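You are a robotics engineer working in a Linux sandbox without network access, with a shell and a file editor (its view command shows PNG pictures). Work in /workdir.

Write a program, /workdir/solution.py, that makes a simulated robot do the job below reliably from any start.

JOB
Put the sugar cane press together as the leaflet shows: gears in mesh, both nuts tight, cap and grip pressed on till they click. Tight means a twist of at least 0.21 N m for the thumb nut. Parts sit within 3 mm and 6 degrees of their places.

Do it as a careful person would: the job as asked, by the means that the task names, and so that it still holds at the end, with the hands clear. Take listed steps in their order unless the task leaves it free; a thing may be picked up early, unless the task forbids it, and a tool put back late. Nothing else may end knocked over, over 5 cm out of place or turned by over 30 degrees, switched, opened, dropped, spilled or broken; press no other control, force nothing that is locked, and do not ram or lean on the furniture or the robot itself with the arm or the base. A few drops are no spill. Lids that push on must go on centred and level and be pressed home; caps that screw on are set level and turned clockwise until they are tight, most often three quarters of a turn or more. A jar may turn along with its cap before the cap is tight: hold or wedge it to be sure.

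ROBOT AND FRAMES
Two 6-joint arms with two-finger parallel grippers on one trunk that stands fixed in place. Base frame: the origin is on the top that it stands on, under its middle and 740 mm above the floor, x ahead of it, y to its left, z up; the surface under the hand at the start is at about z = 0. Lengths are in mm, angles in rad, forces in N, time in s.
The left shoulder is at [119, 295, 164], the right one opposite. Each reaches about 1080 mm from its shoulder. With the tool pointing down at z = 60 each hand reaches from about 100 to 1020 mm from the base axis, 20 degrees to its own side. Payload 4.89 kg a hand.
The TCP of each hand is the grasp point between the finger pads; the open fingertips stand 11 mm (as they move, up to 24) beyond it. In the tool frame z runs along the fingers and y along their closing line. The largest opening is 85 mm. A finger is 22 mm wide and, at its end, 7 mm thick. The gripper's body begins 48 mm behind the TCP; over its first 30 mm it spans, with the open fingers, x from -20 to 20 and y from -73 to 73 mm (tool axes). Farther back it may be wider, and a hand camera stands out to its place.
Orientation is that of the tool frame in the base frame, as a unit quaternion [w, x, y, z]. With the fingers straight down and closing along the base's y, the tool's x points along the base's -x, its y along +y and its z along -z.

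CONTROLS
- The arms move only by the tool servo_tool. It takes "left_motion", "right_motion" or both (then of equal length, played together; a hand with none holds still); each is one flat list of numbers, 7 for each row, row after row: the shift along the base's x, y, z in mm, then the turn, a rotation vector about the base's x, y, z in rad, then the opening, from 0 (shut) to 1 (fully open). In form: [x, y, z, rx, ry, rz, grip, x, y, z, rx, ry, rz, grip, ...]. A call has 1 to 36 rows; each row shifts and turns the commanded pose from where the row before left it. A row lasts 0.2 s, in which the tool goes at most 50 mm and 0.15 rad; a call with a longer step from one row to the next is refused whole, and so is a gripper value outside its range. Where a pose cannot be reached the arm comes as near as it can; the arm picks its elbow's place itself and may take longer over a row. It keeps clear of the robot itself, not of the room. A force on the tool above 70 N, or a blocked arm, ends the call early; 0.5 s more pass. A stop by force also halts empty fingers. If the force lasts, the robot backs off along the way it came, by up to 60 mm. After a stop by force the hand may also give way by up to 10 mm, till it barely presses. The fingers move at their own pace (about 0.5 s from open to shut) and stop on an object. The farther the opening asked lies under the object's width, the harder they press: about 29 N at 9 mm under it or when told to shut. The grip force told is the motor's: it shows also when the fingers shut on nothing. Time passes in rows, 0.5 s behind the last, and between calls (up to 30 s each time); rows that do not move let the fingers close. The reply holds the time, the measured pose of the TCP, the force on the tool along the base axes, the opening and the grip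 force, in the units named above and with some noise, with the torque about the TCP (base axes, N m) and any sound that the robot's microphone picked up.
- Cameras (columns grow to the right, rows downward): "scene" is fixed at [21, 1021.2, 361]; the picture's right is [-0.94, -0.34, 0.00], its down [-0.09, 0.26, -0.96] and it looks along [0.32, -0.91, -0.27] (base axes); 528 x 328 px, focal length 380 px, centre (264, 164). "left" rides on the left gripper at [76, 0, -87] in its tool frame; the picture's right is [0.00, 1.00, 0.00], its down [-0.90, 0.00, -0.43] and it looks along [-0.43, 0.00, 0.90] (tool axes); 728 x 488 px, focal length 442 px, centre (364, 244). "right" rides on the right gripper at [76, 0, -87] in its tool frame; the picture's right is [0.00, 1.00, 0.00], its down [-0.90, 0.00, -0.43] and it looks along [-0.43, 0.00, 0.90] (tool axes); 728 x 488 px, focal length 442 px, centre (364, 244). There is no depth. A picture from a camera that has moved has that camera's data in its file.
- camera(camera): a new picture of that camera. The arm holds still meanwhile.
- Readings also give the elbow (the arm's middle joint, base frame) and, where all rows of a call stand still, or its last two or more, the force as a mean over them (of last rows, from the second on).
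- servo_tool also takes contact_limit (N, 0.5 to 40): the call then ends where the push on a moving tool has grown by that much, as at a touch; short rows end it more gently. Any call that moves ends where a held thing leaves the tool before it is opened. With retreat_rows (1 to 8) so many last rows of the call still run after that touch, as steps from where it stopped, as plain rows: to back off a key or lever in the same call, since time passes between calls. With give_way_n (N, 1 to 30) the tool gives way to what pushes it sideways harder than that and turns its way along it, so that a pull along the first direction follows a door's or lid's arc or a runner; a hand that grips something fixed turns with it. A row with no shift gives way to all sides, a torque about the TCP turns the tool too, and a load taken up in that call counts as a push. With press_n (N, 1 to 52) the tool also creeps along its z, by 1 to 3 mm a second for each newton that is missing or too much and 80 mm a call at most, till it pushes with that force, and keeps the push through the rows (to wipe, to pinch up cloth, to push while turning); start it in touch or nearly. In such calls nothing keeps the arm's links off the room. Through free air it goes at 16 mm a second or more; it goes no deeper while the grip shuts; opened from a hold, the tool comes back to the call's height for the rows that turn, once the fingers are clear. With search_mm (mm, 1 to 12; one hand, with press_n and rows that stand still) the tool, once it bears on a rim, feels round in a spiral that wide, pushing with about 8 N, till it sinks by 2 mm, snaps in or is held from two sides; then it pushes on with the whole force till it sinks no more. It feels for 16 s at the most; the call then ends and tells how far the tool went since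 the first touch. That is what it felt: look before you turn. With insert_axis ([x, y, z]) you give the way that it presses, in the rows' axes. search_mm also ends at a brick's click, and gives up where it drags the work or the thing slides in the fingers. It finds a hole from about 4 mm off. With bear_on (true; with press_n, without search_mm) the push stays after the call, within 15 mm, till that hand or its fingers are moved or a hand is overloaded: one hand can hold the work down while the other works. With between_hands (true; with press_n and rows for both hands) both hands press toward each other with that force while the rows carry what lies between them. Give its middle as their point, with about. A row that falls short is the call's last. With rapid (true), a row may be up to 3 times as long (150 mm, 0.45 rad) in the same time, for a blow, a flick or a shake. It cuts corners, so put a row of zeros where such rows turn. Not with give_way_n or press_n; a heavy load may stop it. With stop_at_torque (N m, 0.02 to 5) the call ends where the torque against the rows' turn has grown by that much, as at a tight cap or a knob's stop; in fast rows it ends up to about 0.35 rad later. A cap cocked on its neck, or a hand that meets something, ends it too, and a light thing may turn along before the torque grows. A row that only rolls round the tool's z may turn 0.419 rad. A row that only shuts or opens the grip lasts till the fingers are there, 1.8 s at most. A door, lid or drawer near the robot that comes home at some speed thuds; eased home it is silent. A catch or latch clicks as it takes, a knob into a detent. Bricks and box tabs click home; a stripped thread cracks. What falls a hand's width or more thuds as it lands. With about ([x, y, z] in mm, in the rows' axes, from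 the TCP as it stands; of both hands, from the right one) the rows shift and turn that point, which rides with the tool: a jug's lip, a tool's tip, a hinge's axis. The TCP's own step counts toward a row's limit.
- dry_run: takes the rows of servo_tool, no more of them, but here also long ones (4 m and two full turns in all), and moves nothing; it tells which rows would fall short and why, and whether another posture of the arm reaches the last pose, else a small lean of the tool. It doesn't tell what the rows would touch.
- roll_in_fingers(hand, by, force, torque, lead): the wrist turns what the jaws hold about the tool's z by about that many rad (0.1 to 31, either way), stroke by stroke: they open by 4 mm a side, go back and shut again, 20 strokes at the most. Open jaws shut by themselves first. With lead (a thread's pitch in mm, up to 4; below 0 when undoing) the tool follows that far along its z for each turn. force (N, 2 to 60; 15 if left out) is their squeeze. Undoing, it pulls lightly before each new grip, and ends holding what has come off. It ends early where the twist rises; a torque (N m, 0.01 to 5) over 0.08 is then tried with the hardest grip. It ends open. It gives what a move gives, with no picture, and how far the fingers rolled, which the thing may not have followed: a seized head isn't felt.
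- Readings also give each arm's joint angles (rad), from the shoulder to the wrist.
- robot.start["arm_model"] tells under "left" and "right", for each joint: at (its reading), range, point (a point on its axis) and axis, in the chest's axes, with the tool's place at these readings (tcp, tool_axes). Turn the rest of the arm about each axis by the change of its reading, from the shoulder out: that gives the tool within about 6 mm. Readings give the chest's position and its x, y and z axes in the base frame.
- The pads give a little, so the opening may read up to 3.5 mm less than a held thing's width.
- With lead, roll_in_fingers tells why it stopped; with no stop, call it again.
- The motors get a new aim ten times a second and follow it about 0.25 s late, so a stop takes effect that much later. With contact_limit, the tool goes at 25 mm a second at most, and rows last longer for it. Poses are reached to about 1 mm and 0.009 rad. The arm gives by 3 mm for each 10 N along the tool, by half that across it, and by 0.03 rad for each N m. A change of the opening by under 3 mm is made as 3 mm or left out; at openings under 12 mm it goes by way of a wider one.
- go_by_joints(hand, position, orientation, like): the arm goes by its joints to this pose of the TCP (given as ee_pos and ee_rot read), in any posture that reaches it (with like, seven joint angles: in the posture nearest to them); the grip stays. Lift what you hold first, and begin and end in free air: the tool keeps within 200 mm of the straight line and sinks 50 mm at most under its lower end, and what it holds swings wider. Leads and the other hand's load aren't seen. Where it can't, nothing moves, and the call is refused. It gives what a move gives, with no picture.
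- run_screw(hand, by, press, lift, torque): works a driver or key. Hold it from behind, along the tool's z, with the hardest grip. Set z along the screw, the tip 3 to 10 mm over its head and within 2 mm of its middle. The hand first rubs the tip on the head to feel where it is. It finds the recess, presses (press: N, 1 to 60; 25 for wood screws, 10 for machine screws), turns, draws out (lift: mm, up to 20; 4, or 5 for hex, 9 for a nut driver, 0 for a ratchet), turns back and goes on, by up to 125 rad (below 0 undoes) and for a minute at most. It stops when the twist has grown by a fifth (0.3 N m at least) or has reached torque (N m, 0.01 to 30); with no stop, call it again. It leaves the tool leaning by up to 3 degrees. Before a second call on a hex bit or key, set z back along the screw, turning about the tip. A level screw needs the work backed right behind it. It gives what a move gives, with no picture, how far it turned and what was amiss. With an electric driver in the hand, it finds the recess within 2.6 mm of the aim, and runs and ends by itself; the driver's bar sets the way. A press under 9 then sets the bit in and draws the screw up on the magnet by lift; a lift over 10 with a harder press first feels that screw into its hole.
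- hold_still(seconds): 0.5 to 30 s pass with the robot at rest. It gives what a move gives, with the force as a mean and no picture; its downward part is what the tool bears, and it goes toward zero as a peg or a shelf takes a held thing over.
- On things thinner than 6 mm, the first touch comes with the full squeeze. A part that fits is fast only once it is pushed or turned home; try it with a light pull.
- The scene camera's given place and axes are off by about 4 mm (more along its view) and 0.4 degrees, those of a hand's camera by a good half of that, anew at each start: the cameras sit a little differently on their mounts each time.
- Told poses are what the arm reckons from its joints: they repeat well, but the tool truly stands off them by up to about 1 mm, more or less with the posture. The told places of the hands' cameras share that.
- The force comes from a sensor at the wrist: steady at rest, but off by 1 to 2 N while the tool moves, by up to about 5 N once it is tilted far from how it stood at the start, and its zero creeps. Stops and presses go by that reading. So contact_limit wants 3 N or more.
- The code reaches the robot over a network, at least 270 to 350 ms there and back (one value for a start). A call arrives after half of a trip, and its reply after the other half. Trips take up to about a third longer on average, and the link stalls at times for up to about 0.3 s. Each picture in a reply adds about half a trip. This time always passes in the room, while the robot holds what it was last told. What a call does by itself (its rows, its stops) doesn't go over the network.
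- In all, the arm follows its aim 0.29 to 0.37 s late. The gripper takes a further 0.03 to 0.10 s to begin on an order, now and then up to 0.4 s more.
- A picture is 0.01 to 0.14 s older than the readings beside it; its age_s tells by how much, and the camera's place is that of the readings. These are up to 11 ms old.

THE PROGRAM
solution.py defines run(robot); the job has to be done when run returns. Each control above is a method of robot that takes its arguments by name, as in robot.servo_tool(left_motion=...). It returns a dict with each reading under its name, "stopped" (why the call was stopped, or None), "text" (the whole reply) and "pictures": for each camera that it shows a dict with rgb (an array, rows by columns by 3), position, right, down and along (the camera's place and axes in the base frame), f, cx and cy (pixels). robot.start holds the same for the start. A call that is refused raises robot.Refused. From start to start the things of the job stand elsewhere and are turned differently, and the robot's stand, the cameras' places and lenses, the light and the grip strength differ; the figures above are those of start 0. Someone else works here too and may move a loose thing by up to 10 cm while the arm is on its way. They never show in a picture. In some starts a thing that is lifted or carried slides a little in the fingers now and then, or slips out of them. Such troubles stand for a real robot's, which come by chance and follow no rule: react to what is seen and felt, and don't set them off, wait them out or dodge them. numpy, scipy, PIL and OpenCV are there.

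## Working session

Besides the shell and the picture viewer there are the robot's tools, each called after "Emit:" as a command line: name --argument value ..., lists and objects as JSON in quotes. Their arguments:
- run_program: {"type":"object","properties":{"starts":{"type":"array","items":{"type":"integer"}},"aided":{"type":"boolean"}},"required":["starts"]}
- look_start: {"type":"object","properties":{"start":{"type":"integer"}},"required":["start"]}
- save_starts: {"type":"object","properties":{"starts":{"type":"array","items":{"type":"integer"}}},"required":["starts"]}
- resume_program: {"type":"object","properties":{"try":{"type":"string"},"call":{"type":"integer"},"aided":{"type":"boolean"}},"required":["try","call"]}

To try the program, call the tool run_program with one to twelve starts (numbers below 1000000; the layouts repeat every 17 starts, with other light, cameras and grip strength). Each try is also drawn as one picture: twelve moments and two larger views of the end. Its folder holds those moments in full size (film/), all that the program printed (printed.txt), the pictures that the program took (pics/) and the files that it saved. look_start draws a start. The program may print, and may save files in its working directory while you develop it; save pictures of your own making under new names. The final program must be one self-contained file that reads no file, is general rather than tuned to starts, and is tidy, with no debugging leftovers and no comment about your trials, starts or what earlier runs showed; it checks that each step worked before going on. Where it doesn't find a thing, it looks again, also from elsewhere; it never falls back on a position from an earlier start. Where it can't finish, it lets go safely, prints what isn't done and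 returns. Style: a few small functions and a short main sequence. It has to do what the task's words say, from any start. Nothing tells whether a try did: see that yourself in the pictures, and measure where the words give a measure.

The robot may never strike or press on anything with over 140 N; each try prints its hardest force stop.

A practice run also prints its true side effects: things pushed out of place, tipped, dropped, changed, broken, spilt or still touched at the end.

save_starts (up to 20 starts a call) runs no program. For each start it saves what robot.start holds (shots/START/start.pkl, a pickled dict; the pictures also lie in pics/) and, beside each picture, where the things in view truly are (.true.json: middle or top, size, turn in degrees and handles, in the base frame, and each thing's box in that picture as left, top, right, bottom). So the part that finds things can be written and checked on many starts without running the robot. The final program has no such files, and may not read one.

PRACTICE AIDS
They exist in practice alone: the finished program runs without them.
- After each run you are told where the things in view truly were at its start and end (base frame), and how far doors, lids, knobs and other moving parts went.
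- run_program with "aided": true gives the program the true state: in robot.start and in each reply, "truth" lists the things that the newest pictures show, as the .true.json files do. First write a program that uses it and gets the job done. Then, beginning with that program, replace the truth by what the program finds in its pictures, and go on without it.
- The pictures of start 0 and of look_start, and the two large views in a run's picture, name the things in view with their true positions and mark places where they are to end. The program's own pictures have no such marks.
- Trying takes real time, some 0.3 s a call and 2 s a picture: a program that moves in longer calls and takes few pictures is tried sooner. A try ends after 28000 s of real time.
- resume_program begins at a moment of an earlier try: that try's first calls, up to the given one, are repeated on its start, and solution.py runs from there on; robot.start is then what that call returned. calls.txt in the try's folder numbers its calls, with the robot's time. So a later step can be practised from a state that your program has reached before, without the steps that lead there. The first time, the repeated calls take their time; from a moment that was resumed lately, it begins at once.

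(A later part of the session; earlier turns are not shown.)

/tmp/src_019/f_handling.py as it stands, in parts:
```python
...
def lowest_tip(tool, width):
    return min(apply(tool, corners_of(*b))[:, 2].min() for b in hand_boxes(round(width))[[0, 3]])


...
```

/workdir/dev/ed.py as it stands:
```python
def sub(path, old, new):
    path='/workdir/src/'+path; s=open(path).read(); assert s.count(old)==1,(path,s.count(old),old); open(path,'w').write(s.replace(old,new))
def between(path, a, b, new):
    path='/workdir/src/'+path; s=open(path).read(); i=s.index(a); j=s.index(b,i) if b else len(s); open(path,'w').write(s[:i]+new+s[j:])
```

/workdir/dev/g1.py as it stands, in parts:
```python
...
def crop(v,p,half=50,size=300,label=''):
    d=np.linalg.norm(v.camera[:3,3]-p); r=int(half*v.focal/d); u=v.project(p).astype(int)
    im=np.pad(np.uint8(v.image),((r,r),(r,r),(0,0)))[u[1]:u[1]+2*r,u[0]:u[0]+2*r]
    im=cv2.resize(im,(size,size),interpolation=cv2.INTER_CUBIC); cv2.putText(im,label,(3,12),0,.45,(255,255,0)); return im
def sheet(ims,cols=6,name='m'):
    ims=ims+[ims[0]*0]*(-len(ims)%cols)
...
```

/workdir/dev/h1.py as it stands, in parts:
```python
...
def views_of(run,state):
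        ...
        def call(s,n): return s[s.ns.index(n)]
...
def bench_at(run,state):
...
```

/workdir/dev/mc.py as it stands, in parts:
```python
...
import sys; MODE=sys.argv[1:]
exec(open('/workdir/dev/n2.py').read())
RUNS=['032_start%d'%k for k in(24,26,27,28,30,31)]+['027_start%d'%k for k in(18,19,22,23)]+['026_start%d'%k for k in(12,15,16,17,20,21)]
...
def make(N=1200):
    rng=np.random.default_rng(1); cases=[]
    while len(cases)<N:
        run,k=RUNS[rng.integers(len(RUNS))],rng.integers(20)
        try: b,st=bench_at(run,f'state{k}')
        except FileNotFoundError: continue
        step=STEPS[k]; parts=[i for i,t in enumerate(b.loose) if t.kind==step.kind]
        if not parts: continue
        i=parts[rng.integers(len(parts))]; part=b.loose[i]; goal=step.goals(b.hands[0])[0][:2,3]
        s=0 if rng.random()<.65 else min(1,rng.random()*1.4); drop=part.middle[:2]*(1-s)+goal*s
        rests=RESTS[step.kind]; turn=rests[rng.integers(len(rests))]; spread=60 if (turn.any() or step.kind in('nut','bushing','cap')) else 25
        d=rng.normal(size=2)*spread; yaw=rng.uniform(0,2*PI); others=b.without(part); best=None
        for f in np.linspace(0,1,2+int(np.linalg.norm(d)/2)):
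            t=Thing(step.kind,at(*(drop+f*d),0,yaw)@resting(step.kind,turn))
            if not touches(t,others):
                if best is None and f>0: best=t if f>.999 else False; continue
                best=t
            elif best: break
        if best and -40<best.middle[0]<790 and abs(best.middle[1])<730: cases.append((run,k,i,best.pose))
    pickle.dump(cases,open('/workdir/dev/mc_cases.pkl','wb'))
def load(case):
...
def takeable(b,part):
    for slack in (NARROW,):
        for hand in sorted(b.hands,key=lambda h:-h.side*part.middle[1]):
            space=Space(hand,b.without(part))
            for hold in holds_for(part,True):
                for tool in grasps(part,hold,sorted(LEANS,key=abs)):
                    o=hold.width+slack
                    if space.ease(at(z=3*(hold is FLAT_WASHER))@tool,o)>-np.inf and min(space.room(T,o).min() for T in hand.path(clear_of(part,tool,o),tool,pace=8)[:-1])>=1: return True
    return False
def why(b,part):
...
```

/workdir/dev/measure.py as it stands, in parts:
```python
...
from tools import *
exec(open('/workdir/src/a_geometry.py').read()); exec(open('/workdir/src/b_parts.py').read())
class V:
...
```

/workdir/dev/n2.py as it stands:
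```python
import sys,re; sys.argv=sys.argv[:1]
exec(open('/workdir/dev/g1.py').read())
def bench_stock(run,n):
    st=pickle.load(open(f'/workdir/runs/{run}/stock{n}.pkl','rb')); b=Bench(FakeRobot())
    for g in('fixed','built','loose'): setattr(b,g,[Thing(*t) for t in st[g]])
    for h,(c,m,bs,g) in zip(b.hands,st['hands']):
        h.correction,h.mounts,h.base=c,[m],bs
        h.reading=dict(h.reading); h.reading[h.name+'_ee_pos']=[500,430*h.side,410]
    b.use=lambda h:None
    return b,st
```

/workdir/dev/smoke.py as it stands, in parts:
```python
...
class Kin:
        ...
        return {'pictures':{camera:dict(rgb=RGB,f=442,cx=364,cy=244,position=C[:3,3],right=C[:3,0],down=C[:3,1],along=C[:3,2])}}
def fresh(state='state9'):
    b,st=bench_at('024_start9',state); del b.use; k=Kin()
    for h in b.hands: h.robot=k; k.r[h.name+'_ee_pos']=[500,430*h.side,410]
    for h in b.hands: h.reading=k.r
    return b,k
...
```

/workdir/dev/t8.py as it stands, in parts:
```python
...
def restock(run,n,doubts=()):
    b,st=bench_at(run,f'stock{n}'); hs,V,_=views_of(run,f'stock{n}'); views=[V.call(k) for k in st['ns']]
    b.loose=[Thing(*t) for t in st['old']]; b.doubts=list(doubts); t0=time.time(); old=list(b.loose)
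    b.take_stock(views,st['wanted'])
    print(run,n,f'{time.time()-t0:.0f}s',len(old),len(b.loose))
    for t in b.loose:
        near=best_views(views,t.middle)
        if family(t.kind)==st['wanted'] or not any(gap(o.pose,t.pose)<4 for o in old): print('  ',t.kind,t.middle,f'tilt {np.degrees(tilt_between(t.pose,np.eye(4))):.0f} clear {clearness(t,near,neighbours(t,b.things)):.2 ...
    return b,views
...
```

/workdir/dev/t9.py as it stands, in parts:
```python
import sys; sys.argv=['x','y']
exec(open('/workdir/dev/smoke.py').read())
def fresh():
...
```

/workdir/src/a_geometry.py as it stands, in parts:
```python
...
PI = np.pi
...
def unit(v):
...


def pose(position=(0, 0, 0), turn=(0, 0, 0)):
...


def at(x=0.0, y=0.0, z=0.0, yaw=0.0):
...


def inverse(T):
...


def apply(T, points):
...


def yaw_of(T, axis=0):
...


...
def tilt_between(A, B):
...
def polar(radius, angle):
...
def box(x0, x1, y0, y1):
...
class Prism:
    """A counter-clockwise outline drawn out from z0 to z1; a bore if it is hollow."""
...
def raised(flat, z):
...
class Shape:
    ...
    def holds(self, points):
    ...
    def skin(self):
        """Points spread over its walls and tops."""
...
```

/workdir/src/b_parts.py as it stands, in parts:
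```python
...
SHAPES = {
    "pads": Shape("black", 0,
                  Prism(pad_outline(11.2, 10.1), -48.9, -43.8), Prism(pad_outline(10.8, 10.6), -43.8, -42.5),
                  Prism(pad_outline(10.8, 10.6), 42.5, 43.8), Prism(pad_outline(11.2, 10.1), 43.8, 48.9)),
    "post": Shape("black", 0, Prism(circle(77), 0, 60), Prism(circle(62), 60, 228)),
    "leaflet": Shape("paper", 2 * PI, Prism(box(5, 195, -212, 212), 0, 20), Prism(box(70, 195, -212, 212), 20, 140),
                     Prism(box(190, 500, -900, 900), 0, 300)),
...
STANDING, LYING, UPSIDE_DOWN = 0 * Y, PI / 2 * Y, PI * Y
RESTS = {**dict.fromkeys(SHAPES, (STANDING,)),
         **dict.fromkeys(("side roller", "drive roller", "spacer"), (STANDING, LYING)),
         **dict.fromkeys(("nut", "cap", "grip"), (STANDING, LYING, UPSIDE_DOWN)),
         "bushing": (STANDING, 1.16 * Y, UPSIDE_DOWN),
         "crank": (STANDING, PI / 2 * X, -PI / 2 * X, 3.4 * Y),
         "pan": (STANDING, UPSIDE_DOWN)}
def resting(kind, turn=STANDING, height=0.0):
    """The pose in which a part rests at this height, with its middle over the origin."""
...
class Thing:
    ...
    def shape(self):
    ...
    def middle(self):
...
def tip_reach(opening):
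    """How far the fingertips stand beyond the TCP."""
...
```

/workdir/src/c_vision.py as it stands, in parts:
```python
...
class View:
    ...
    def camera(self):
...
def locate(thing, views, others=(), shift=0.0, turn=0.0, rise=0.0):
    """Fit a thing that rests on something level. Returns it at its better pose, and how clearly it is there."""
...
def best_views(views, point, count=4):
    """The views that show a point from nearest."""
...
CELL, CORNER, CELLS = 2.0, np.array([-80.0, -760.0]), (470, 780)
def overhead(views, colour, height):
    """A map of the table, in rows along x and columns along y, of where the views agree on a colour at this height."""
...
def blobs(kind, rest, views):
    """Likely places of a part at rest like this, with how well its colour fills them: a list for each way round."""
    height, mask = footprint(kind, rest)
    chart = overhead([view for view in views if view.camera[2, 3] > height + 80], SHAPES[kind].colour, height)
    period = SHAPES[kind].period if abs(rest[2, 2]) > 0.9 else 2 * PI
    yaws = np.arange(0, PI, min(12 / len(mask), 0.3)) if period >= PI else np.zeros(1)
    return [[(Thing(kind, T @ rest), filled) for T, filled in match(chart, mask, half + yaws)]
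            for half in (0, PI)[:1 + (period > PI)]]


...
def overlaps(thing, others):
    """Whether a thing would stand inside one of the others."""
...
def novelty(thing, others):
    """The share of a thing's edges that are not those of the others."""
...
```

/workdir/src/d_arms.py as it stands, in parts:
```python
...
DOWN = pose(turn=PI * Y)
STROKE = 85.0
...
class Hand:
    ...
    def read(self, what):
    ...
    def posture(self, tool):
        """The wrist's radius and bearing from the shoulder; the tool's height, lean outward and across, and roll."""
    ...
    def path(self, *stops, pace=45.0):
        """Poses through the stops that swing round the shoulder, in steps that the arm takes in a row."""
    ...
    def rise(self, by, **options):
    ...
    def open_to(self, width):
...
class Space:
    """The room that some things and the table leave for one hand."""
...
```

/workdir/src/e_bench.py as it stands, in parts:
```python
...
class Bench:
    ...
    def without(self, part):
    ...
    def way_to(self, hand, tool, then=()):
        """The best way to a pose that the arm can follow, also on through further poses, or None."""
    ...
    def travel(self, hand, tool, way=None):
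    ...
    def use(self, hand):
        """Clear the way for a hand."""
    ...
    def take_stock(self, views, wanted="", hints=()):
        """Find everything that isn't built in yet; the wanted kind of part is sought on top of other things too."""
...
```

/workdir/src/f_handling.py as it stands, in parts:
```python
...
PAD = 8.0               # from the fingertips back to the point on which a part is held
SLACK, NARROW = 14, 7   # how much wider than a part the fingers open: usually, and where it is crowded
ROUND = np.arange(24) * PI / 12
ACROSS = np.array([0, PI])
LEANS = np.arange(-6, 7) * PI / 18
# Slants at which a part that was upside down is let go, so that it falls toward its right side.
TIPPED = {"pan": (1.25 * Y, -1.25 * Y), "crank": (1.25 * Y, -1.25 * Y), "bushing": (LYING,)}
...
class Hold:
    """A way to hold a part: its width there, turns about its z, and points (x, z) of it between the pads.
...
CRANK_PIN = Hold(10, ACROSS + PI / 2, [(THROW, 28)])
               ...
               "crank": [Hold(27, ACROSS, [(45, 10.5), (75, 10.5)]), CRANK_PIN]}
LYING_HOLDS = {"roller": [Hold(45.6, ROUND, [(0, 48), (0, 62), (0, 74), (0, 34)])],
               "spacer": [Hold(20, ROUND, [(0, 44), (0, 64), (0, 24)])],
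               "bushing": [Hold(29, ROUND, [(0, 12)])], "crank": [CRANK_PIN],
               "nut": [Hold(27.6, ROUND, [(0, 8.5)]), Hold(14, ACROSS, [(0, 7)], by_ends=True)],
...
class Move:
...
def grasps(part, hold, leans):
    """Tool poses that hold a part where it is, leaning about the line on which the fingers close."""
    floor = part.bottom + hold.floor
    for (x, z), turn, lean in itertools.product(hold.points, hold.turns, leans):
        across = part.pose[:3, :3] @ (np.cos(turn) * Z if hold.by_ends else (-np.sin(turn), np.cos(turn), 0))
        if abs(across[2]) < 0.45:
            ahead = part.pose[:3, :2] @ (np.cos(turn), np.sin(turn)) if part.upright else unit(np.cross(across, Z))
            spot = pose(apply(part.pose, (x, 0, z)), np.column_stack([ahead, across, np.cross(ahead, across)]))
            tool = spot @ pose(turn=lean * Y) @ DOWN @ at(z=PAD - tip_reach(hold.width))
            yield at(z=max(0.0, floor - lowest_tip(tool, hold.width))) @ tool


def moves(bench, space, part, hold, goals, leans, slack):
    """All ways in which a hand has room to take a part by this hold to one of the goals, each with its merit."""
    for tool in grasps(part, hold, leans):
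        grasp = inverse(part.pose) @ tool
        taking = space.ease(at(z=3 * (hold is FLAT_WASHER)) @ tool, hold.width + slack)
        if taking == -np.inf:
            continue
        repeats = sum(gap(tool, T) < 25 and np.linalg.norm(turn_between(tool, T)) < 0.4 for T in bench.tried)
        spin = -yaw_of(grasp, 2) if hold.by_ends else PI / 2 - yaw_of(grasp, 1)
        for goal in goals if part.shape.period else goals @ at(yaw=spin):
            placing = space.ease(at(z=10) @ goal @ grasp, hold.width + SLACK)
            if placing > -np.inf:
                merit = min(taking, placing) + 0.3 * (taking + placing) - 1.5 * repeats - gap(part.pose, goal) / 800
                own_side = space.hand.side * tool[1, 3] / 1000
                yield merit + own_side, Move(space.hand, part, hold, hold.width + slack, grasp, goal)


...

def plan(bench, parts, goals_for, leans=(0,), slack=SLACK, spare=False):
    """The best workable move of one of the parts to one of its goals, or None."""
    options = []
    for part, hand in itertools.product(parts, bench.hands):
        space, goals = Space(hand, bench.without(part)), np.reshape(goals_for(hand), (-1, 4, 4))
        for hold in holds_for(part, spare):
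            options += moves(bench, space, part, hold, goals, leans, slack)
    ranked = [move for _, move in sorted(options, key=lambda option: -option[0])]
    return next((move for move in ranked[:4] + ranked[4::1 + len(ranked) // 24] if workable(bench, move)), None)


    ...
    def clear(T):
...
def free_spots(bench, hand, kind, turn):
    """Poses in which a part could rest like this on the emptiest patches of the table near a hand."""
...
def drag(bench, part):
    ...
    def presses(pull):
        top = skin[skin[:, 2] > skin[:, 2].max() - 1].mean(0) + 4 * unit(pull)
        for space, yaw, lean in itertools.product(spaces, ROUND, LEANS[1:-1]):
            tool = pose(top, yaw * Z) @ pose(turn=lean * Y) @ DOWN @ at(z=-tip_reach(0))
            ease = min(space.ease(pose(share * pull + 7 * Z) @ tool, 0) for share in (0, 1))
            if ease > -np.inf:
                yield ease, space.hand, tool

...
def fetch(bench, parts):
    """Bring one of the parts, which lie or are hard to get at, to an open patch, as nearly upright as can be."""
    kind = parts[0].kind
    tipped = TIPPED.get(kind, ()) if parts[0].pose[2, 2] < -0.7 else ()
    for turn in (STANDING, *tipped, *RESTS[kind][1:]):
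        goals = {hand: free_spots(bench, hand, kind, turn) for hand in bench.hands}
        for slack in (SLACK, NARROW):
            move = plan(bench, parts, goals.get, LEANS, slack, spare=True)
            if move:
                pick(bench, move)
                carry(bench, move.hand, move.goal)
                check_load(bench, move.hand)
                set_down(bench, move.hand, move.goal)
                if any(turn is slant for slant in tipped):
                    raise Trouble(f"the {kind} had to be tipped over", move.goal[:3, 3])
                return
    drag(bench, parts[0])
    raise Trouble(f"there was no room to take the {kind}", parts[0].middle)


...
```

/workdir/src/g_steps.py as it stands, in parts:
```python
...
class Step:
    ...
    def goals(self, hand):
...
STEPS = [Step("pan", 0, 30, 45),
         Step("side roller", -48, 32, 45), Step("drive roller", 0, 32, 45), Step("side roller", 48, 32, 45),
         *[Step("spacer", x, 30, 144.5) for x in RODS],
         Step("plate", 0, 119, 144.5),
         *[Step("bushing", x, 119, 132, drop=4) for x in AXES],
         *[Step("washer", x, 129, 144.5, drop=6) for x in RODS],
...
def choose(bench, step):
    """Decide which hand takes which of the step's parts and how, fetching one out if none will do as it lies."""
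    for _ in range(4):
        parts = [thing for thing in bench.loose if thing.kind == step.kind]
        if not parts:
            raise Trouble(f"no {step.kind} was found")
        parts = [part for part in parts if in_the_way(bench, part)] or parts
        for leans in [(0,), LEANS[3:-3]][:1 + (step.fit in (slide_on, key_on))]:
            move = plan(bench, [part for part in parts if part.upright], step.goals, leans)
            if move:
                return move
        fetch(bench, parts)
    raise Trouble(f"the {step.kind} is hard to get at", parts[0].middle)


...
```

```bash
cd /workdir; cp -r src /tmp/src_before_aside; cat > /tmp/e3.py <<'EOF'
import sys; sys.path.insert(0,'/workdir/dev')
from ed import sub
sub('f_handling.py','''LEANS = np.arange(-6, 7) * PI / 18
''','''# How the tool may stand to the point that it holds: straight over it, leaning, or leaning and drawn back from it too.
STRAIGHT = [at()]
LEANS = [pose(turn=k * PI / 18 * Y) for k in range(-6, 7)]
OFF_CENTRE = [at(-5) @ lean for lean in LEANS[2:7]] + [at(5) @ lean for lean in LEANS[6:-2]]
''')
sub('f_handling.py','tool = spot @ pose(turn=lean * Y) @ DOWN','tool = spot @ lean @ DOWN')
sub('f_handling.py','leans=(0,), slack','leans, slack')
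sub('f_handling.py','yaw * Z) @ pose(turn=lean * Y) @ DOWN','yaw * Z) @ lean @ DOWN')
sub('f_handling.py','''        for slack in (SLACK, NARROW):
            move = plan(bench, parts, goals.get, LEANS, slack, spare=True)
''','''        for leans, slack in ((LEANS, SLACK), (LEANS + OFF_CENTRE, NARROW)):
            move = plan(bench, parts, goals.get, leans, slack, spare=True)
''')
sub('g_steps.py','[(0,), LEANS[3:-3]]','[STRAIGHT, LEANS[3:-3]]')
sub('f_handling.py','''"bushing": [Hold(29, ROUND, [(0, 12)])], "crank": [CRANK_PIN],''','''"bushing": [Hold(29, ROUND, [(0, 12)]), Hold(14, ACROSS, [(0, 7)], by_ends=True)],
               "crank": [CRANK_PIN],''')
sub('f_handling.py','[(0, 48), (0, 62), (0, 74), (0, 34)]','[(0, 48), (0, 62), (0, 74), (0, 34), (0, 24)]')
EOF
python3 /tmp/e3.py; sed -i 's/sorted(LEANS,key=abs)/sorted(LEANS+OFF_CENTRE,key=lambda T:-T[0,0])/' dev/mc.py; time python3 dev/mc.py test bad > /tmp/mc.txt; sort -k3,3 -k1,1n /tmp/mc.txt | cut -c1-90 | sed 's/start//; s/  */ /g' | head -150
```

```text
51 of 1200
1 22 bushing [425. 52.] tilt 66 base:5 spacer:37
35 27 bushing [231. 354.] tilt 66 gear:1 rack:65
47 15 bushing [ 198. -293.] tilt 66 grip:2 post:100
108 31 bushing [ 328. -147.] tilt 66 base:2 pan:15
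137 20 bushing [ 429. -175.] tilt 66 base:2 pan:13
191 15 bushing [295. -62.] tilt 66 pan:13 base:34
195 19 bushing [440. 33.] tilt 66 base:9 pan:19
237 26 bushing [228. 141.] tilt 66 base:1 spacer:34
389 16 bushing [333. 23.] tilt 66 base:2 pan:7
424 22 bushing [ 322. -132.] tilt 66 crank:5 base:8
429 19 bushing [316. 13.] tilt 180 bushing:2 base:14
515 12 bushing [321. 24.] tilt 180 base:9 pan:16
577 15 bushing [ 151. -445.] tilt 66 post:3 crank:81
578 17 bushing [428. 149.] tilt 66 base:1 pan:13
590 24 bushing [596. -60.] tilt 66 leaflet:2 gear:145
593 19 bushing [328. -2.] tilt 180 base:1 pan:16
606 27 bushing [145. 475.] tilt 66 post:11 rack:134
613 12 bushing [324. 56.] tilt 0 base:6 pan:16
618 27 bushing [276. 339.] tilt 66 gear:1 rack:37
791 19 bushing [329. 6.] tilt 180 base:1 pan:16
860 31 bushing [ 83. -36.] tilt 66 post:1 gear:113
893 15 bushing [ 136. -373.] tilt 66 post:2 grip:98
901 17 bushing [322. 12.] tilt 66 base:8 pan:16
1020 19 bushing [329. -16.] tilt 0 base:2 pan:16
1024 23 bushing [329. -16.] tilt 180 base:1 crank:2
1182 22 bushing [431. -84.] tilt 66 base:1 pan:12
15 26 cap [217. 1.] tilt 90 pan:10 base:17
93 15 cap [ 87. -10.] tilt 90 post:2 pan:223
148 12 cap [429. 29.] tilt 90 base:2 pan:16
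151 26 cap [233. -36.] tilt 0 base:2 pan:17
330 26 cap [232. -76.] tilt 90 base:3 pan:17
388 31 cap [322. -87.] tilt 90 base:15 pan:21
522 20 cap [ 333. -180.] tilt 180 base:2 pan:15
718 30 cap [326. -59.] tilt 180 base:9 pan:14
827 30 cap [330. -79.] tilt 0 base:4 pan:16
895 18 cap [426. 66.] tilt 180 base:1 pan:27
604 19 crank [ 207. -116.] tilt 90 cap:1 post:100
915 15 crank [ 269. -118.] tilt 90 base:7 pan:17
1106 31 gear [317. 2.] tilt 0 base:1 pan:18
256 23 nut [ 427. -169.] tilt 90 base:2 pan:26
259 27 nut [330. 141.] tilt 180 base:1 pan:16
302 15 nut [ 426. -100.] tilt 90 base:1 pan:10
350 27 nut [333. 206.] tilt 90 base:2 pan:12
517 20 nut [ 331. -182.] tilt 0 base:2 pan:17
1070 26 nut [ 42. 329.] tilt 90 post:2 gear:102
1113 28 nut [380. -45.] tilt 90 base:1 pan:13
1122 24 nut [428. 45.] tilt 90 base:1 pan:15
1162 24 nut [428. 45.] tilt 90 base:2 pan:15
273 17 spacer [387. 211.] tilt 90 base:1 rack:5
567 12 spacer [467. 339.] tilt 90 holder:2 rack:36
1110 26 washer [266. 396.] tilt 0 rack:1 gear:15
real	2m52.569s
user	2m45.777s
sys	0m6.739s
```

```bash
cd /workdir; cat > /tmp/e4.py <<'EOF'
import sys; sys.path.insert(0,'/workdir/dev')
from ed import sub, between
between('f_handling.py','def drag(bench, part):','def fetch(bench, parts):','''def pulls_for(bench, part):
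    """Shifts by which a part could be dragged without meeting anything, those to open and handy places first."""
    def free(pull):
        swept = np.vstack([core + share * pull for share in np.linspace(0, 1, 12)])
        return not any(other.shape.holds(apply(inverse(other.pose), swept)).any() for other in others)

    def merit(pull):
        x, y, _ = part.middle + pull
        room = min(taken.query(core + pull)[0].min(), 60)
        return room - (np.hypot(x - 430, abs(y) - 250) + np.linalg.norm(pull)) / 8

    others, core = bench.without(part), part.skin + 2 * unit(part.middle - part.skin + 1e-9)
    taken, bearings = cKDTree(np.vstack([other.skin for other in others])), np.r_[ROUND, ACROSS + yaw_of(part.pose, 2)]
    pulls = np.vstack([raised(polar(length, bearings), 0) for length in (25, 60, 120)])
    return sorted(filter(free, pulls), key=merit, reverse=True)


def clasps(part):
    """Tool poses and openings that have a part between the fingers, however it may turn when they shut."""
    for yaw in ROUND:
        spot = pose(part.middle, yaw * Z)
        opening = 2 * abs(apply(inverse(spot), part.skin)[:, 1]).max() + NARROW
        for lean in (LEANS + OFF_CENTRE) * int(opening < STROKE and part.kind != "washer"):
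            tool = spot @ lean @ DOWN @ at(z=PAD - tip_reach(0))
            yield at(z=max(0.0, part.bottom + 2.5 - lowest_tip(tool, 10))) @ tool, opening


def presses(part):
    """Tool poses with the shut fingertips just over the top of a part."""
    top = part.skin[part.skin[:, 2] > part.skin[:, 2].max() - 1].mean(0)
    for yaw, lean in itertools.product(ROUND, LEANS):
        yield pose(top + 9 * Z, yaw * Z) @ lean @ DOWN @ at(z=-tip_reach(0)), 0


def tow(bench, hand, tool, opening, pull):
    """Clasp what lies at a pose of the tool, or press on it if the fingers are shut, and pull it along."""
    bench.glances.clear()
    hand.move(tool, contact_limit=8)
    if opening:
        hand.open_to(0)
    else:
        hand.rise(-19, pace=2, contact_limit=3)
        hand.rise(-2)
    hand.move(pose(pull) @ hand.tool, pace=4, contact_limit=15)
    hand.open_to(opening)
    hand.rise(30, contact_limit=10)


def drag(bench, part):
    """Pull a part that can't be taken as it lies out into the open."""
    def ease(space, tool, opening, pull=np.zeros(3)):
        shut = min(opening, (part.shape.high - part.shape.low).min())
        return min(space.ease(T, width) for T, width in ((tool @ at(z=-25), opening), (tool, opening), (tool, shut),
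                                                         (pose(pull / 2) @ tool, shut), (pose(pull) @ tool, opening)))

    spaces, pulls = [Space(hand, bench.without(part)) for hand in bench.hands], pulls_for(bench, part)
    for catches in (clasps, presses):
        roomy = [(space, *catch) for space in spaces for catch in catches(part) if space.ease(*catch) > -np.inf]
        roomy = sorted((catch for catch in roomy if ease(*catch) > -np.inf), key=lambda catch: -ease(*catch))
        for pull, (space, tool, opening) in itertools.product(pulls[:12], roomy[::1 + len(roomy) // 12]):
            if ease(space, tool, opening, pull) > -np.inf:
                hand, start = space.hand, tool @ at(z=-25)
                bench.use(hand)
                hand.open_to(opening)
                way = bench.way_to(hand, start, [tool, pose(pull) @ tool])
                if way:
                    bench.travel(hand, start, way)
                    tow(bench, hand, tool, opening, pull)
                    part.pose = pose(pull) @ part.pose
                    return


''')
EOF
python3 /tmp/e4.py
cat >> dev/mc.py <<'EOF'
if MODE[:1]==['drag']:
    src=open('/workdir/dev/smoke.py').read(); exec(src[src.index('RGB='):src.index('def fresh')])
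    cases=pickle.load(open('/workdir/dev/mc_cases.pkl','rb')); idx=[int(a) for a in MODE[1:]] or [int(l.split()[0]) for l in open('/tmp/mc.txt') if 'tilt' in l]
    _tow=tow; out=[]
    def tow(b,h,tool,opening,pull): out.append(f"{'clasp' if opening else 'press'} lean{np.degrees(tilt_between(tool,DOWN)):.0f} {pull[:2].round()}"); _tow(b,h,tool,opening,pull)
    for j in idx:
        b,part=load(cases[j]); del b.use; k=Kin(); k.width=0; out.clear(); t0=time.time(); head=f'{j} {part.kind} {part.middle[:2].round()} t{np.degrees(tilt_between(part.pose,np.eye(4))):.0f} {why(b,part)}'
        for h in b.hands: h.robot=k; k.r[h.name+'_ee_pos']=[500,430*h.side,410]
        for h in b.hands: h.reading=k.r
        ok=False
        for n in range(3):
            drag(b,part)
            if len(out)<=n: break
            ok=takeable(b,part)
            if ok: break
        print('ok ' if ok else 'BAD',head,out,f'{time.time()-t0:.0f}s',flush=True)
EOF
time python3 dev/mc.py drag > /tmp/mc2.txt; sort /tmp/mc2.txt | sed 's/  */ /g'
```

```text
BAD 1020 bushing [329. -16.] t0 base:2 pan:16 [] 11s
BAD 15 cap [217. 1.] t90 pan:10 base:17 [] 12s
BAD 259 nut [330. 141.] t180 base:1 pan:16 [] 11s
BAD 35 bushing [231. 354.] t66 gear:1 rack:65 [] 1s
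BAD 429 bushing [316. 13.] t180 bushing:2 base:14 [] 10s
BAD 593 bushing [328. -2.] t180 base:1 pan:16 [] 12s
BAD 613 bushing [324. 56.] t0 base:6 pan:16 [] 12s
BAD 718 cap [326. -59.] t180 base:9 pan:14 [] 15s
BAD 791 bushing [329. 6.] t180 base:1 pan:16 [] 11s
ok 1 bushing [425. 52.] t66 base:5 spacer:37 ['clasp lean20 [ 58. -16.]'] 5s
ok 1024 bushing [329. -16.] t180 base:1 crank:2 ['press lean30 [-18. 18.]'] 13s
ok 1070 nut [ 42. 329.] t90 post:2 gear:102 ['press lean50 [ 16. -58.]'] 1s
ok 108 bushing [ 328. -147.] t66 base:2 pan:15 ['clasp lean30 [-85. -85.]'] 4s
ok 1106 gear [317. 2.] t0 base:1 pan:18 ['clasp lean20 [-60. 104.]'] 8s
ok 1110 washer [266. 396.] t0 rack:1 gear:15 ['press lean20 [ 0. 120.]'] 1s
ok 1113 nut [380. -45.] t90 base:1 pan:13 ['clasp lean30 [ 31. -116.]'] 7s
ok 1122 nut [428. 45.] t90 base:1 pan:15 ['clasp lean30 [ 60. -104.]'] 6s
ok 1162 nut [428. 45.] t90 base:2 pan:15 ['clasp lean20 [ 60. -104.]'] 7s
ok 1182 bushing [431. -84.] t66 base:1 pan:12 ['clasp lean30 [ 60. -104.]'] 7s
ok 137 bushing [ 429. -175.] t66 base:2 pan:13 ['clasp lean30 [ 60. -104.]'] 5s
ok 148 cap [429. 29.] t90 base:2 pan:16 ['clasp lean20 [ 60. 104.]'] 7s
ok 151 cap [233. -36.] t0 base:2 pan:17 ['press lean60 [ -60. -104.]'] 10s
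ok 191 bushing [295. -62.] t66 pan:13 base:34 ['clasp lean10 [-30. -52.]'] 5s
ok 195 bushing [440. 33.] t66 base:9 pan:19 ['clasp lean30 [ 60. 104.]'] 7s
ok 237 bushing [228. 141.] t66 base:1 spacer:34 ['clasp lean30 [-16. 58.]'] 4s
ok 256 nut [ 427. -169.] t90 base:2 pan:26 ['clasp lean30 [ 58. -16.]'] 5s
ok 273 spacer [387. 211.] t90 base:1 rack:5 ['clasp lean30 [24. 6.]'] 3s
ok 302 nut [ 426. -100.] t90 base:1 pan:10 ['clasp lean30 [ 60. -104.]'] 7s
ok 330 cap [232. -76.] t90 base:3 pan:17 ['clasp lean20 [-57. -19.]'] 8s
ok 350 nut [333. 206.] t90 base:2 pan:12 ['clasp lean40 [-58. 16.]'] 8s
ok 388 cap [322. -87.] t90 base:15 pan:21 ['clasp lean30 [-42. -42.]'] 11s
ok 389 bushing [333. 23.] t66 base:2 pan:7 ['press lean40 [-60. 104.]'] 12s
ok 424 bushing [ 322. -132.] t66 crank:5 base:8 ['press lean20 [-60. 104.]'] 11s
ok 47 bushing [ 198. -293.] t66 grip:2 post:100 ['press lean20 [ 85. -85.]'] 1s
ok 515 bushing [321. 24.] t180 base:9 pan:16 ['clasp lean20 [-59. 105.]'] 7s
ok 517 nut [ 331. -182.] t0 base:2 pan:17 ['press lean30 [-58. -16.]'] 11s
ok 522 cap [ 333. -180.] t180 base:2 pan:15 ['press lean40 [-52. -30.]'] 16s
ok 567 spacer [467. 339.] t90 holder:2 rack:36 ['press lean0 [-16. -58.]'] 3s
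ok 577 bushing [ 151. -445.] t66 post:3 crank:81 ['clasp lean50 [104. 60.]'] 1s
ok 578 bushing [428. 149.] t66 base:1 pan:13 ['clasp lean30 [60. 0.]'] 6s
ok 590 bushing [596. -60.] t66 leaflet:2 gear:145 ['clasp lean0 [-60. 0.]'] 3s
ok 604 crank [ 207. -116.] t90 cap:1 post:100 ['clasp lean0 [-16. 58.]'] 2s
ok 606 bushing [145. 475.] t66 post:11 rack:134 ['clasp lean50 [60. 0.]'] 1s
ok 618 bushing [276. 339.] t66 gear:1 rack:37 ['clasp lean30 [60. 0.]'] 1s
ok 827 cap [330. -79.] t0 base:4 pan:16 ['press lean40 [ -60. -104.]'] 16s
ok 860 bushing [ 83. -36.] t66 post:1 gear:113 ['clasp lean20 [ 58. -16.]'] 4s
ok 893 bushing [ 136. -373.] t66 post:2 grip:98 ['press lean50 [120. 0.]'] 1s
ok 895 cap [426. 66.] t180 base:1 pan:27 ['clasp lean30 [58. 16.]'] 6s
ok 901 bushing [322. 12.] t66 base:8 pan:16 ['clasp lean30 [-52. -30.]'] 7s
ok 915 crank [ 269. -118.] t90 base:7 pan:17 ['clasp lean0 [-42. -42.]'] 2s
ok 93 cap [ 87. -10.] t90 post:2 pan:223 ['clasp lean20 [104. -60.]'] 3s
real	5m50.604s
user	5m35.163s
sys	0m13.893s
```

```bash
cd /workdir; cat > /tmp/t.py <<'EOF'
import sys; sys.argv=sys.argv[:1]
exec(open('/workdir/dev/mc.py').read())
src=open('/workdir/dev/smoke.py').read(); exec(src[src.index('RGB='):src.index('def fresh')])
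cases=pickle.load(open('/workdir/dev/mc_cases.pkl','rb'))
b,part=load(cases[35]); print(len(pulls_for(b,part)),[p[:2] for p in pulls_for(b,part)[:12]])
_tow=tow
def tow(b,h,tool,opening,pull): print(f"   {h.name} {'clasp' if opening else 'press'} {opening:.0f} lean{np.degrees(tilt_between(tool,DOWN)):.0f} {pull[:2].round()}"); _tow(b,h,tool,opening,pull)
def kin(b):
    del b.use; k=Kin(); k.width=0
    for h in b.hands: h.robot=k; k.r[h.name+'_ee_pos']=[500,430*h.side,410]
    for h in b.hands: h.reading=k.r
def show(b,part):
    kin(b); t0=time.time(); print(part.kind,part.middle)
    for turn in RESTS[part.kind][:2]:
        goals={h:free_spots(b,h,part.kind,turn) for h in b.hands}
        for leans,slack in((LEANS,SLACK),(LEANS+OFF_CENTRE,NARROW)):
            m=plan(b,[part],goals.get,leans,slack,spare=True)
            if m: T=part.pose@m.grasp; print('  plan',turn,slack,m.hand.name,m.hold.width,apply(m.grasp,(0,0,tip_reach(m.hold.width)-PAD)),m.hand.posture(T),Space(m.hand,b.without(part)).room(T,m.opening),f'{time.time()-t0:.0f}s'); break
        else: continue
        break
    drag(b,part); print('  after drag',part.middle,takeable(b,part))
b,st=bench_at('032_start29','state3'); show(b,[t for t in b.loose if 'roller' in t.kind][0])
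for n in (297,443):
    b,st=bench_stock('032_start29',n); show(b,[t for t in b.loose if 'roller' in t.kind][0])
for n in (523,596):
    b,st=bench_stock('032_start25',n); show(b,[t for t in b.loose if 'bushing' in t.kind][0])
EOF
time python3 /tmp/t.py; grep -a -n "side roller" runs/032_start28/log.txt | sed -n 3,5p | cut -c1-80;  awk '/examine side roller/{f=1} f&&/servo_tool/{print substr($0,1,150); n++} n>9{exit}' runs/032_start28/log.txt
```

```text
0 []
side roller [628.73 290.97  22.78]
  plan [0.   1.57 0.  ] 14 left 45.6 [ 0. -0. 24.] [481.58  -0.35  35.65   0.27   0.21  -0.34] [ 4.81 20.06   inf] 35s
   left clasp 72 lean30 [16. 58.]
  after drag [644.26 348.92  22.78] True
side roller [641.14 291.62  22.78]
  plan [0.   1.57 0.  ] 7 left 45.6 [ 0. -0. 19.] [454.19  -0.21  35.22   0.41  -0.08  -0.22] [ 4.31 18.69   inf] 32s
   left clasp 78 lean30 [ 0. 60.]
  after drag [641.14 351.62  22.78] True
side roller [669.97 288.33  22.78]
  after drag [669.97 288.33  22.78] False
bushing [301.82  73.15  12.07]
   left clasp 34 lean10 [ -31. -116.]
  after drag [270.76 -42.76  12.07] True
bushing [314.95  68.27  12.07]
   left clasp 32 lean20 [-30.  52.]
  after drag [284.95 120.23  12.07] True
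83:STEP 1 side roller -48
85:  #128 plan left side roller mid [229.04 131.27  58.  ] yaw 0.0 tilt 0.0 from
89:  #136 examine side roller mid [229.72 131.2   58.  ] yaw 23.9 tilt 0.0 moved
   #137 t=251.1 servo_tool left {} pos=[230.2, 131.4, 162.2] F=[-0.4, 0.1, 0.4] M=[-0.03, -0.06, 0.01] open=27.6 |  | ["left joints allow a turn about
   #138 t=254.4 servo_tool left {'contact_limit': 8} pos=[229.3, 130.6, 111.7] F=[0.0, 0.7, 1.0] M=[-0.09, 0.02, 0.03] open=27.6 |  | ["left joints al
   #139 t=255.8 servo_tool left {'contact_limit': 8} pos=[229.7, 131.6, 111.8] F=[0.1, 0.2, 0.8] M=[-0.02, 0.01, 0.02] open=27.6 |  | ["left joints al
   #140 t=257.3 servo_tool left {'contact_limit': 8} pos=[229.7, 131.6, 111.8] F=[0.0, 0.0, 1.0] M=[0.01, 0.0, 0.03] open=27.6 |  | ["left joints allo
   #141 t=258.8 servo_tool left {'contact_limit': 8} pos=[229.2, 130.8, 110.7] F=[0.4, 0.1, 0.2] M=[0.01, 0.07, 0.01] open=27.6 |  | ["left joints all
   #142 t=260.2 servo_tool left {'contact_limit': 8} pos=[230.5, 131.0, 111.9] F=[-0.3, -0.1, 0.3] M=[0.01, -0.01, -0.01] open=27.6 |  | ["left joints
   #143 t=261.7 servo_tool left {'contact_limit': 8} pos=[229.8, 131.5, 111.8] F=[0.5, 0.0, -0.2] M=[0.02, 0.09, 0.01] open=27.6 |  | ["left joints al
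   #144 t=263.3 servo_tool left {} pos=[229.9, 131.5, 111.9] F=[-0.1, 0.1, 0.5] M=[0.0, -0.01, 0.02] open=14.1 |  | ['left_mean force=[-0.05, 0.03, 0.
   #146 t=268.2 servo_tool left {} pos=[329.8, 98.1, 170.0] F=[-0.4, -0.3, -2.9] M=[0.05, -0.06, 0.03] open=14.1 |  | ["left joints allow a turn about
   #148 t=272.8 servo_tool left {'contact_limit': 6} pos=[330.8, 97.4, 159.6] F=[0.3, -0.1, -3.0] M=[0.02, 0.06, 0.02] open=14.1 |  | ["left joints al
real	2m32.843s
user	2m30.843s
sys	0m2.096s
```

```bash
cd /workdir; python3 - <<'EOF'
import sys; sys.path.insert(0,'/workdir/dev')
from ed import sub
sub('f_handling.py','for share in np.linspace(0, 1, 12)])','for share in np.linspace(0.1, 1, 10)])')
sub('f_handling.py','part.skin + 2 * unit(part.middle - part.skin + 1e-9)','part.skin + 2 * unit(part.middle - part.skin + 1e-9) + Z')
EOF
cat > /tmp/t.py <<'EOF'
exec(open('/workdir/dev/n2.py').read())
b,st=bench_stock('032_start29',517); hs,V,_=views_of('032_start29','state3'); vs=[V.call(n) for n in st['ns']]
t=Thing('side roller',at(681,286,0,np.radians(7))@resting('side roller',LYING)); print(t.middle,len(vs))
near=best_views(vs,t.middle); print([v.camera[:3,3] for v in near])
r,c=locate(t,near,b.things,5,.15); print(r.middle,c,overlaps(r,b.things),novelty(r,b.things))
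for places in blobs('side roller',resting('side roller',LYING),vs): print([(p.middle[:2].round(),round(float(s),2),overlaps(p,b.things)) for p,s in places[:8]])
sheet([crop(v,t.middle,90,400) for v in near],4)
EOF
python3 /tmp/t.py; python3 dev/mc.py drag 35 1110 273 567
```

```text
[681.   286.    22.78] 20
[array([722.98, 235.81, 321.87]), array([726.97, 336.86, 322.57]), array([615.56, 235.76, 322.35]), array([619.1 , 343.27, 322.94])]
[681.29 285.1   22.78] 0.3883104946524064 False 1.0
[(array([252., 700.]), 0.61, False), (array([ 160., -612.]), 0.55, False), (array([ 650., -620.]), 0.54, False), (array([ 846., -556.]), 0.54, True), (array([858., 548.]), 0.53, True), (array([770., 730.]), 0.51, True), (array([-66., 662.]), 0.49, False), (array([680., 284.]), 0.48, True)]
[(array([252., 700.]), 0.61, False), (array([ 858., -558.]), 0.56, True), (array([ 158., -630.]), 0.55, False), (array([ 658., -636.]), 0.54, False), (array([758., 718.]), 0.53, True), (array([856., 548.]), 0.52, True), (array([844., 544.]), 0.52, True), (array([-52., 658.]), 0.48, False)]
ok  35 bushing [231. 354.] t66 gear:1 rack:65 ['press lean40 [-16.  58.]'] 1s
ok  1110 washer [266. 396.] t0 rack:1 gear:15 ['press lean20 [  0. 120.]'] 0s
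ok  273 spacer [387. 211.] t90 base:1 rack:5 ['clasp lean30 [24.  6.]'] 2s
ok  567 spacer [467. 339.] t90 holder:2 rack:36 ['press lean0 [-16. -58.]'] 2s
```

View /workdir/pics/m.png

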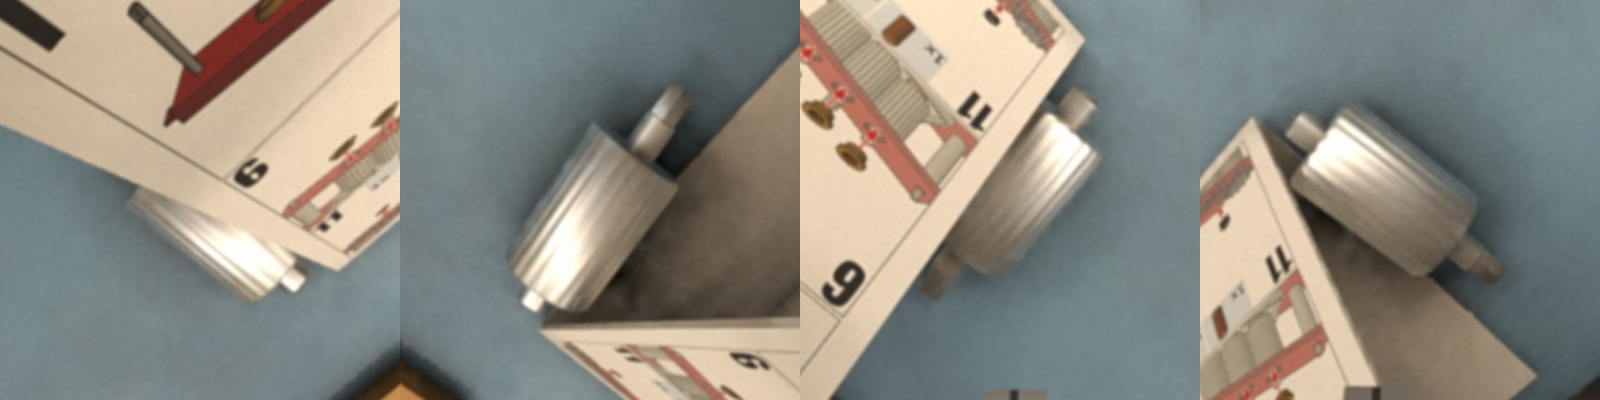

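```bash
cd /workdir; python3 - <<'EOF'
import sys; sys.path.insert(0,'/workdir/dev')
from ed import sub
sub('b_parts.py','Prism(box(5, 195, -212, 212), 0, 20), Prism(box(70, 195, -212, 212), 20, 140)','Prism(box(8, 195, -206, 206), 0, 20), Prism(box(70, 195, -206, 206), 20, 140)')
sub('c_vision.py','''    period = SHAPES[kind].period if abs(rest[2, 2])''','''    chart = cv2.morphologyEx(chart, cv2.MORPH_TOPHAT, np.ones((51, 51)))    # patches wider than any part don't count
    period = SHAPES[kind].period if abs(rest[2, 2])''')
EOF
python3 /tmp/t.py
cat > dev/n3.py <<'EOF'
"""redo stored take_stock calls and compare: n3.py glob..."""
import sys; PAT=sys.argv[1:]
exec(open('/workdir/dev/n2.py').read())
for pat in PAT:
  for f in sorted(glob.glob(f'/workdir/runs/{pat}.pkl')):
    run,n=f.split('/')[-2],int(f.split('stock')[-1][:-4]); b,st=bench_stock(run,n)
    if 'ns' not in st: continue
    hs,V,_=views_of(run,f'stock{n}'); vs=[V.call(k) for k in st['ns']]; ref=b.loose; b.loose=[Thing(*t) for t in st['old']]; t0=time.time()
    hints=[]
    if st['wanted']:
        step=STEPS[len(b.built)-1]; goal=step.goals(b.hands[0])[0]; hints=[Thing(step.kind,at(z=z)@goal) for z in(0,step.entry-step.z)]
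    b.take_stock(vs,st['wanted'],hints)
    same=lambda a,c:a.kind==c.kind and np.linalg.norm(a.middle-c.middle)<2.5 and tilt_between(a.pose,c.pose)<.2
    d=lambda t:f'{t.kind}{t.middle.round()}t{np.degrees(tilt_between(t.pose,np.eye(4))):.0f}'
    print(run,n,st['wanted'],f'{time.time()-t0:.0f}s','was',[d(t) for t in ref if not any(same(t,u) for u in b.loose)],'now',[d(t) for t in b.loose if not any(same(t,u) for u in ref)],flush=True)
EOF
(OMP_NUM_THREADS=1 python3 dev/n3.py '032_start2[467]/stock*' '032_start29/stock517' '032_start29/stock571' > /tmp/a.txt 2>&1 &  OMP_NUM_THREADS=1 python3 dev/n3.py '032_start3?/stock*' '032_start2[589]/stock90' '027_start[12][8923]/stock*' '026_start17/stock*' > /tmp/b.txt 2>&1 ; wait); cat /tmp/a.txt /tmp/b.txt
```

```text
[681.   286.    22.78] 20
[array([722.98, 235.81, 321.87]), array([726.97, 336.86, 322.57]), array([615.56, 235.76, 322.35]), array([619.1 , 343.27, 322.94])]
[681.44 285.27  22.78] 0.3911623364942306 False 1.0
[(array([252., 700.]), 0.61, False), (array([   4., -614.]), 0.55, False), (array([ 160., -612.]), 0.55, False), (array([ 650., -620.]), 0.54, False), (array([ 846., -556.]), 0.54, True), (array([858., 548.]), 0.53, True), (array([770., 730.]), 0.51, True), (array([ 300., -612.]), 0.47, False)]
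[(array([252., 700.]), 0.61, False), (array([ 858., -558.]), 0.56, True), (array([ 158., -630.]), 0.55, False), (array([   4., -622.]), 0.55, False), (array([ 658., -636.]), 0.54, False), (array([758., 718.]), 0.53, True), (array([856., 548.]), 0.52, True), (array([844., 544.]), 0.52, True)]
Still running in the background as job /tmp/bash_jobs.1000/1ff2171bea03 (pid 10784).
```

```bash
cd /workdir; kill -- -$(cat /tmp/bash_jobs.1000/1ff2171bea03/pid); cat /tmp/a.txt /tmp/b.txt; python3 - <<'EOF'
import sys; sys.path.insert(0,'/workdir/dev')
from ed import sub
sub('c_vision.py','''    chart = cv2.morphologyEx(chart, cv2.MORPH_TOPHAT, np.ones((51, 51)))    # patches wider than any part don't count
''','')
EOF
cat > /tmp/t2.py <<'EOF'
exec(open('/workdir/dev/n2.py').read())
ims=[]
for run in ('032_start29','032_start30','032_start27','032_start26'):
    b,st=bench_stock(run,90); hs,V,_=views_of(run,'stock90'); vs=[V.call(n) for n in st['ns']]
    c=overhead(vs,'grey',0); im=cv2.cvtColor(np.uint8(c*255)[::-1,::-1].copy(),cv2.COLOR_GRAY2RGB); cv2.putText(im,f'{run} base {b.built[0].pose[:2,3].round()} leaflet {b.fixed[-1].pose[:2,3]}',(5,15),0,.5,(255,0,0)); ims.append(im)
    row=np.median(c[100:380],axis=0)>.5; k=np.flatnonzero(np.diff(row*1)); print(run,CORNER[1]+CELL*k)
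sheet(ims,2)
EOF
python3 /tmp/t2.py
```

```text
032_start24 169 pan 102s was [] now []
032_start24 690 nut 22s was [] now []
032_start24 90  71s was [] now []
032_start26 1292 crank 103s was [] now []
032_start26 1412 crank 91s was [] now []
032_start26 169 pan 120s was [] now []
032_start26 287 roller 56s was [] now []
032_start26 479 spacer 45s was [] now []
032_start30 1117 crank 97s was [] now []
032_start30 169 pan 104s was [] now []
032_start30 476 plate 53s was [] now []
032_start30 676 bushing 33s was [] now []
032_start30 90  59s was [] now []
032_start31 90  60s was [] now []
032_start25 90  67s was [] now []
032_start28 90  75s was [] now []
032_start29 [-672. -600.  698.  752.]
032_start30 [-700.  596.  666.]
032_start27 [-586. -514. -508. -500.]
032_start26 [-710. -648.  648.  710.]
```

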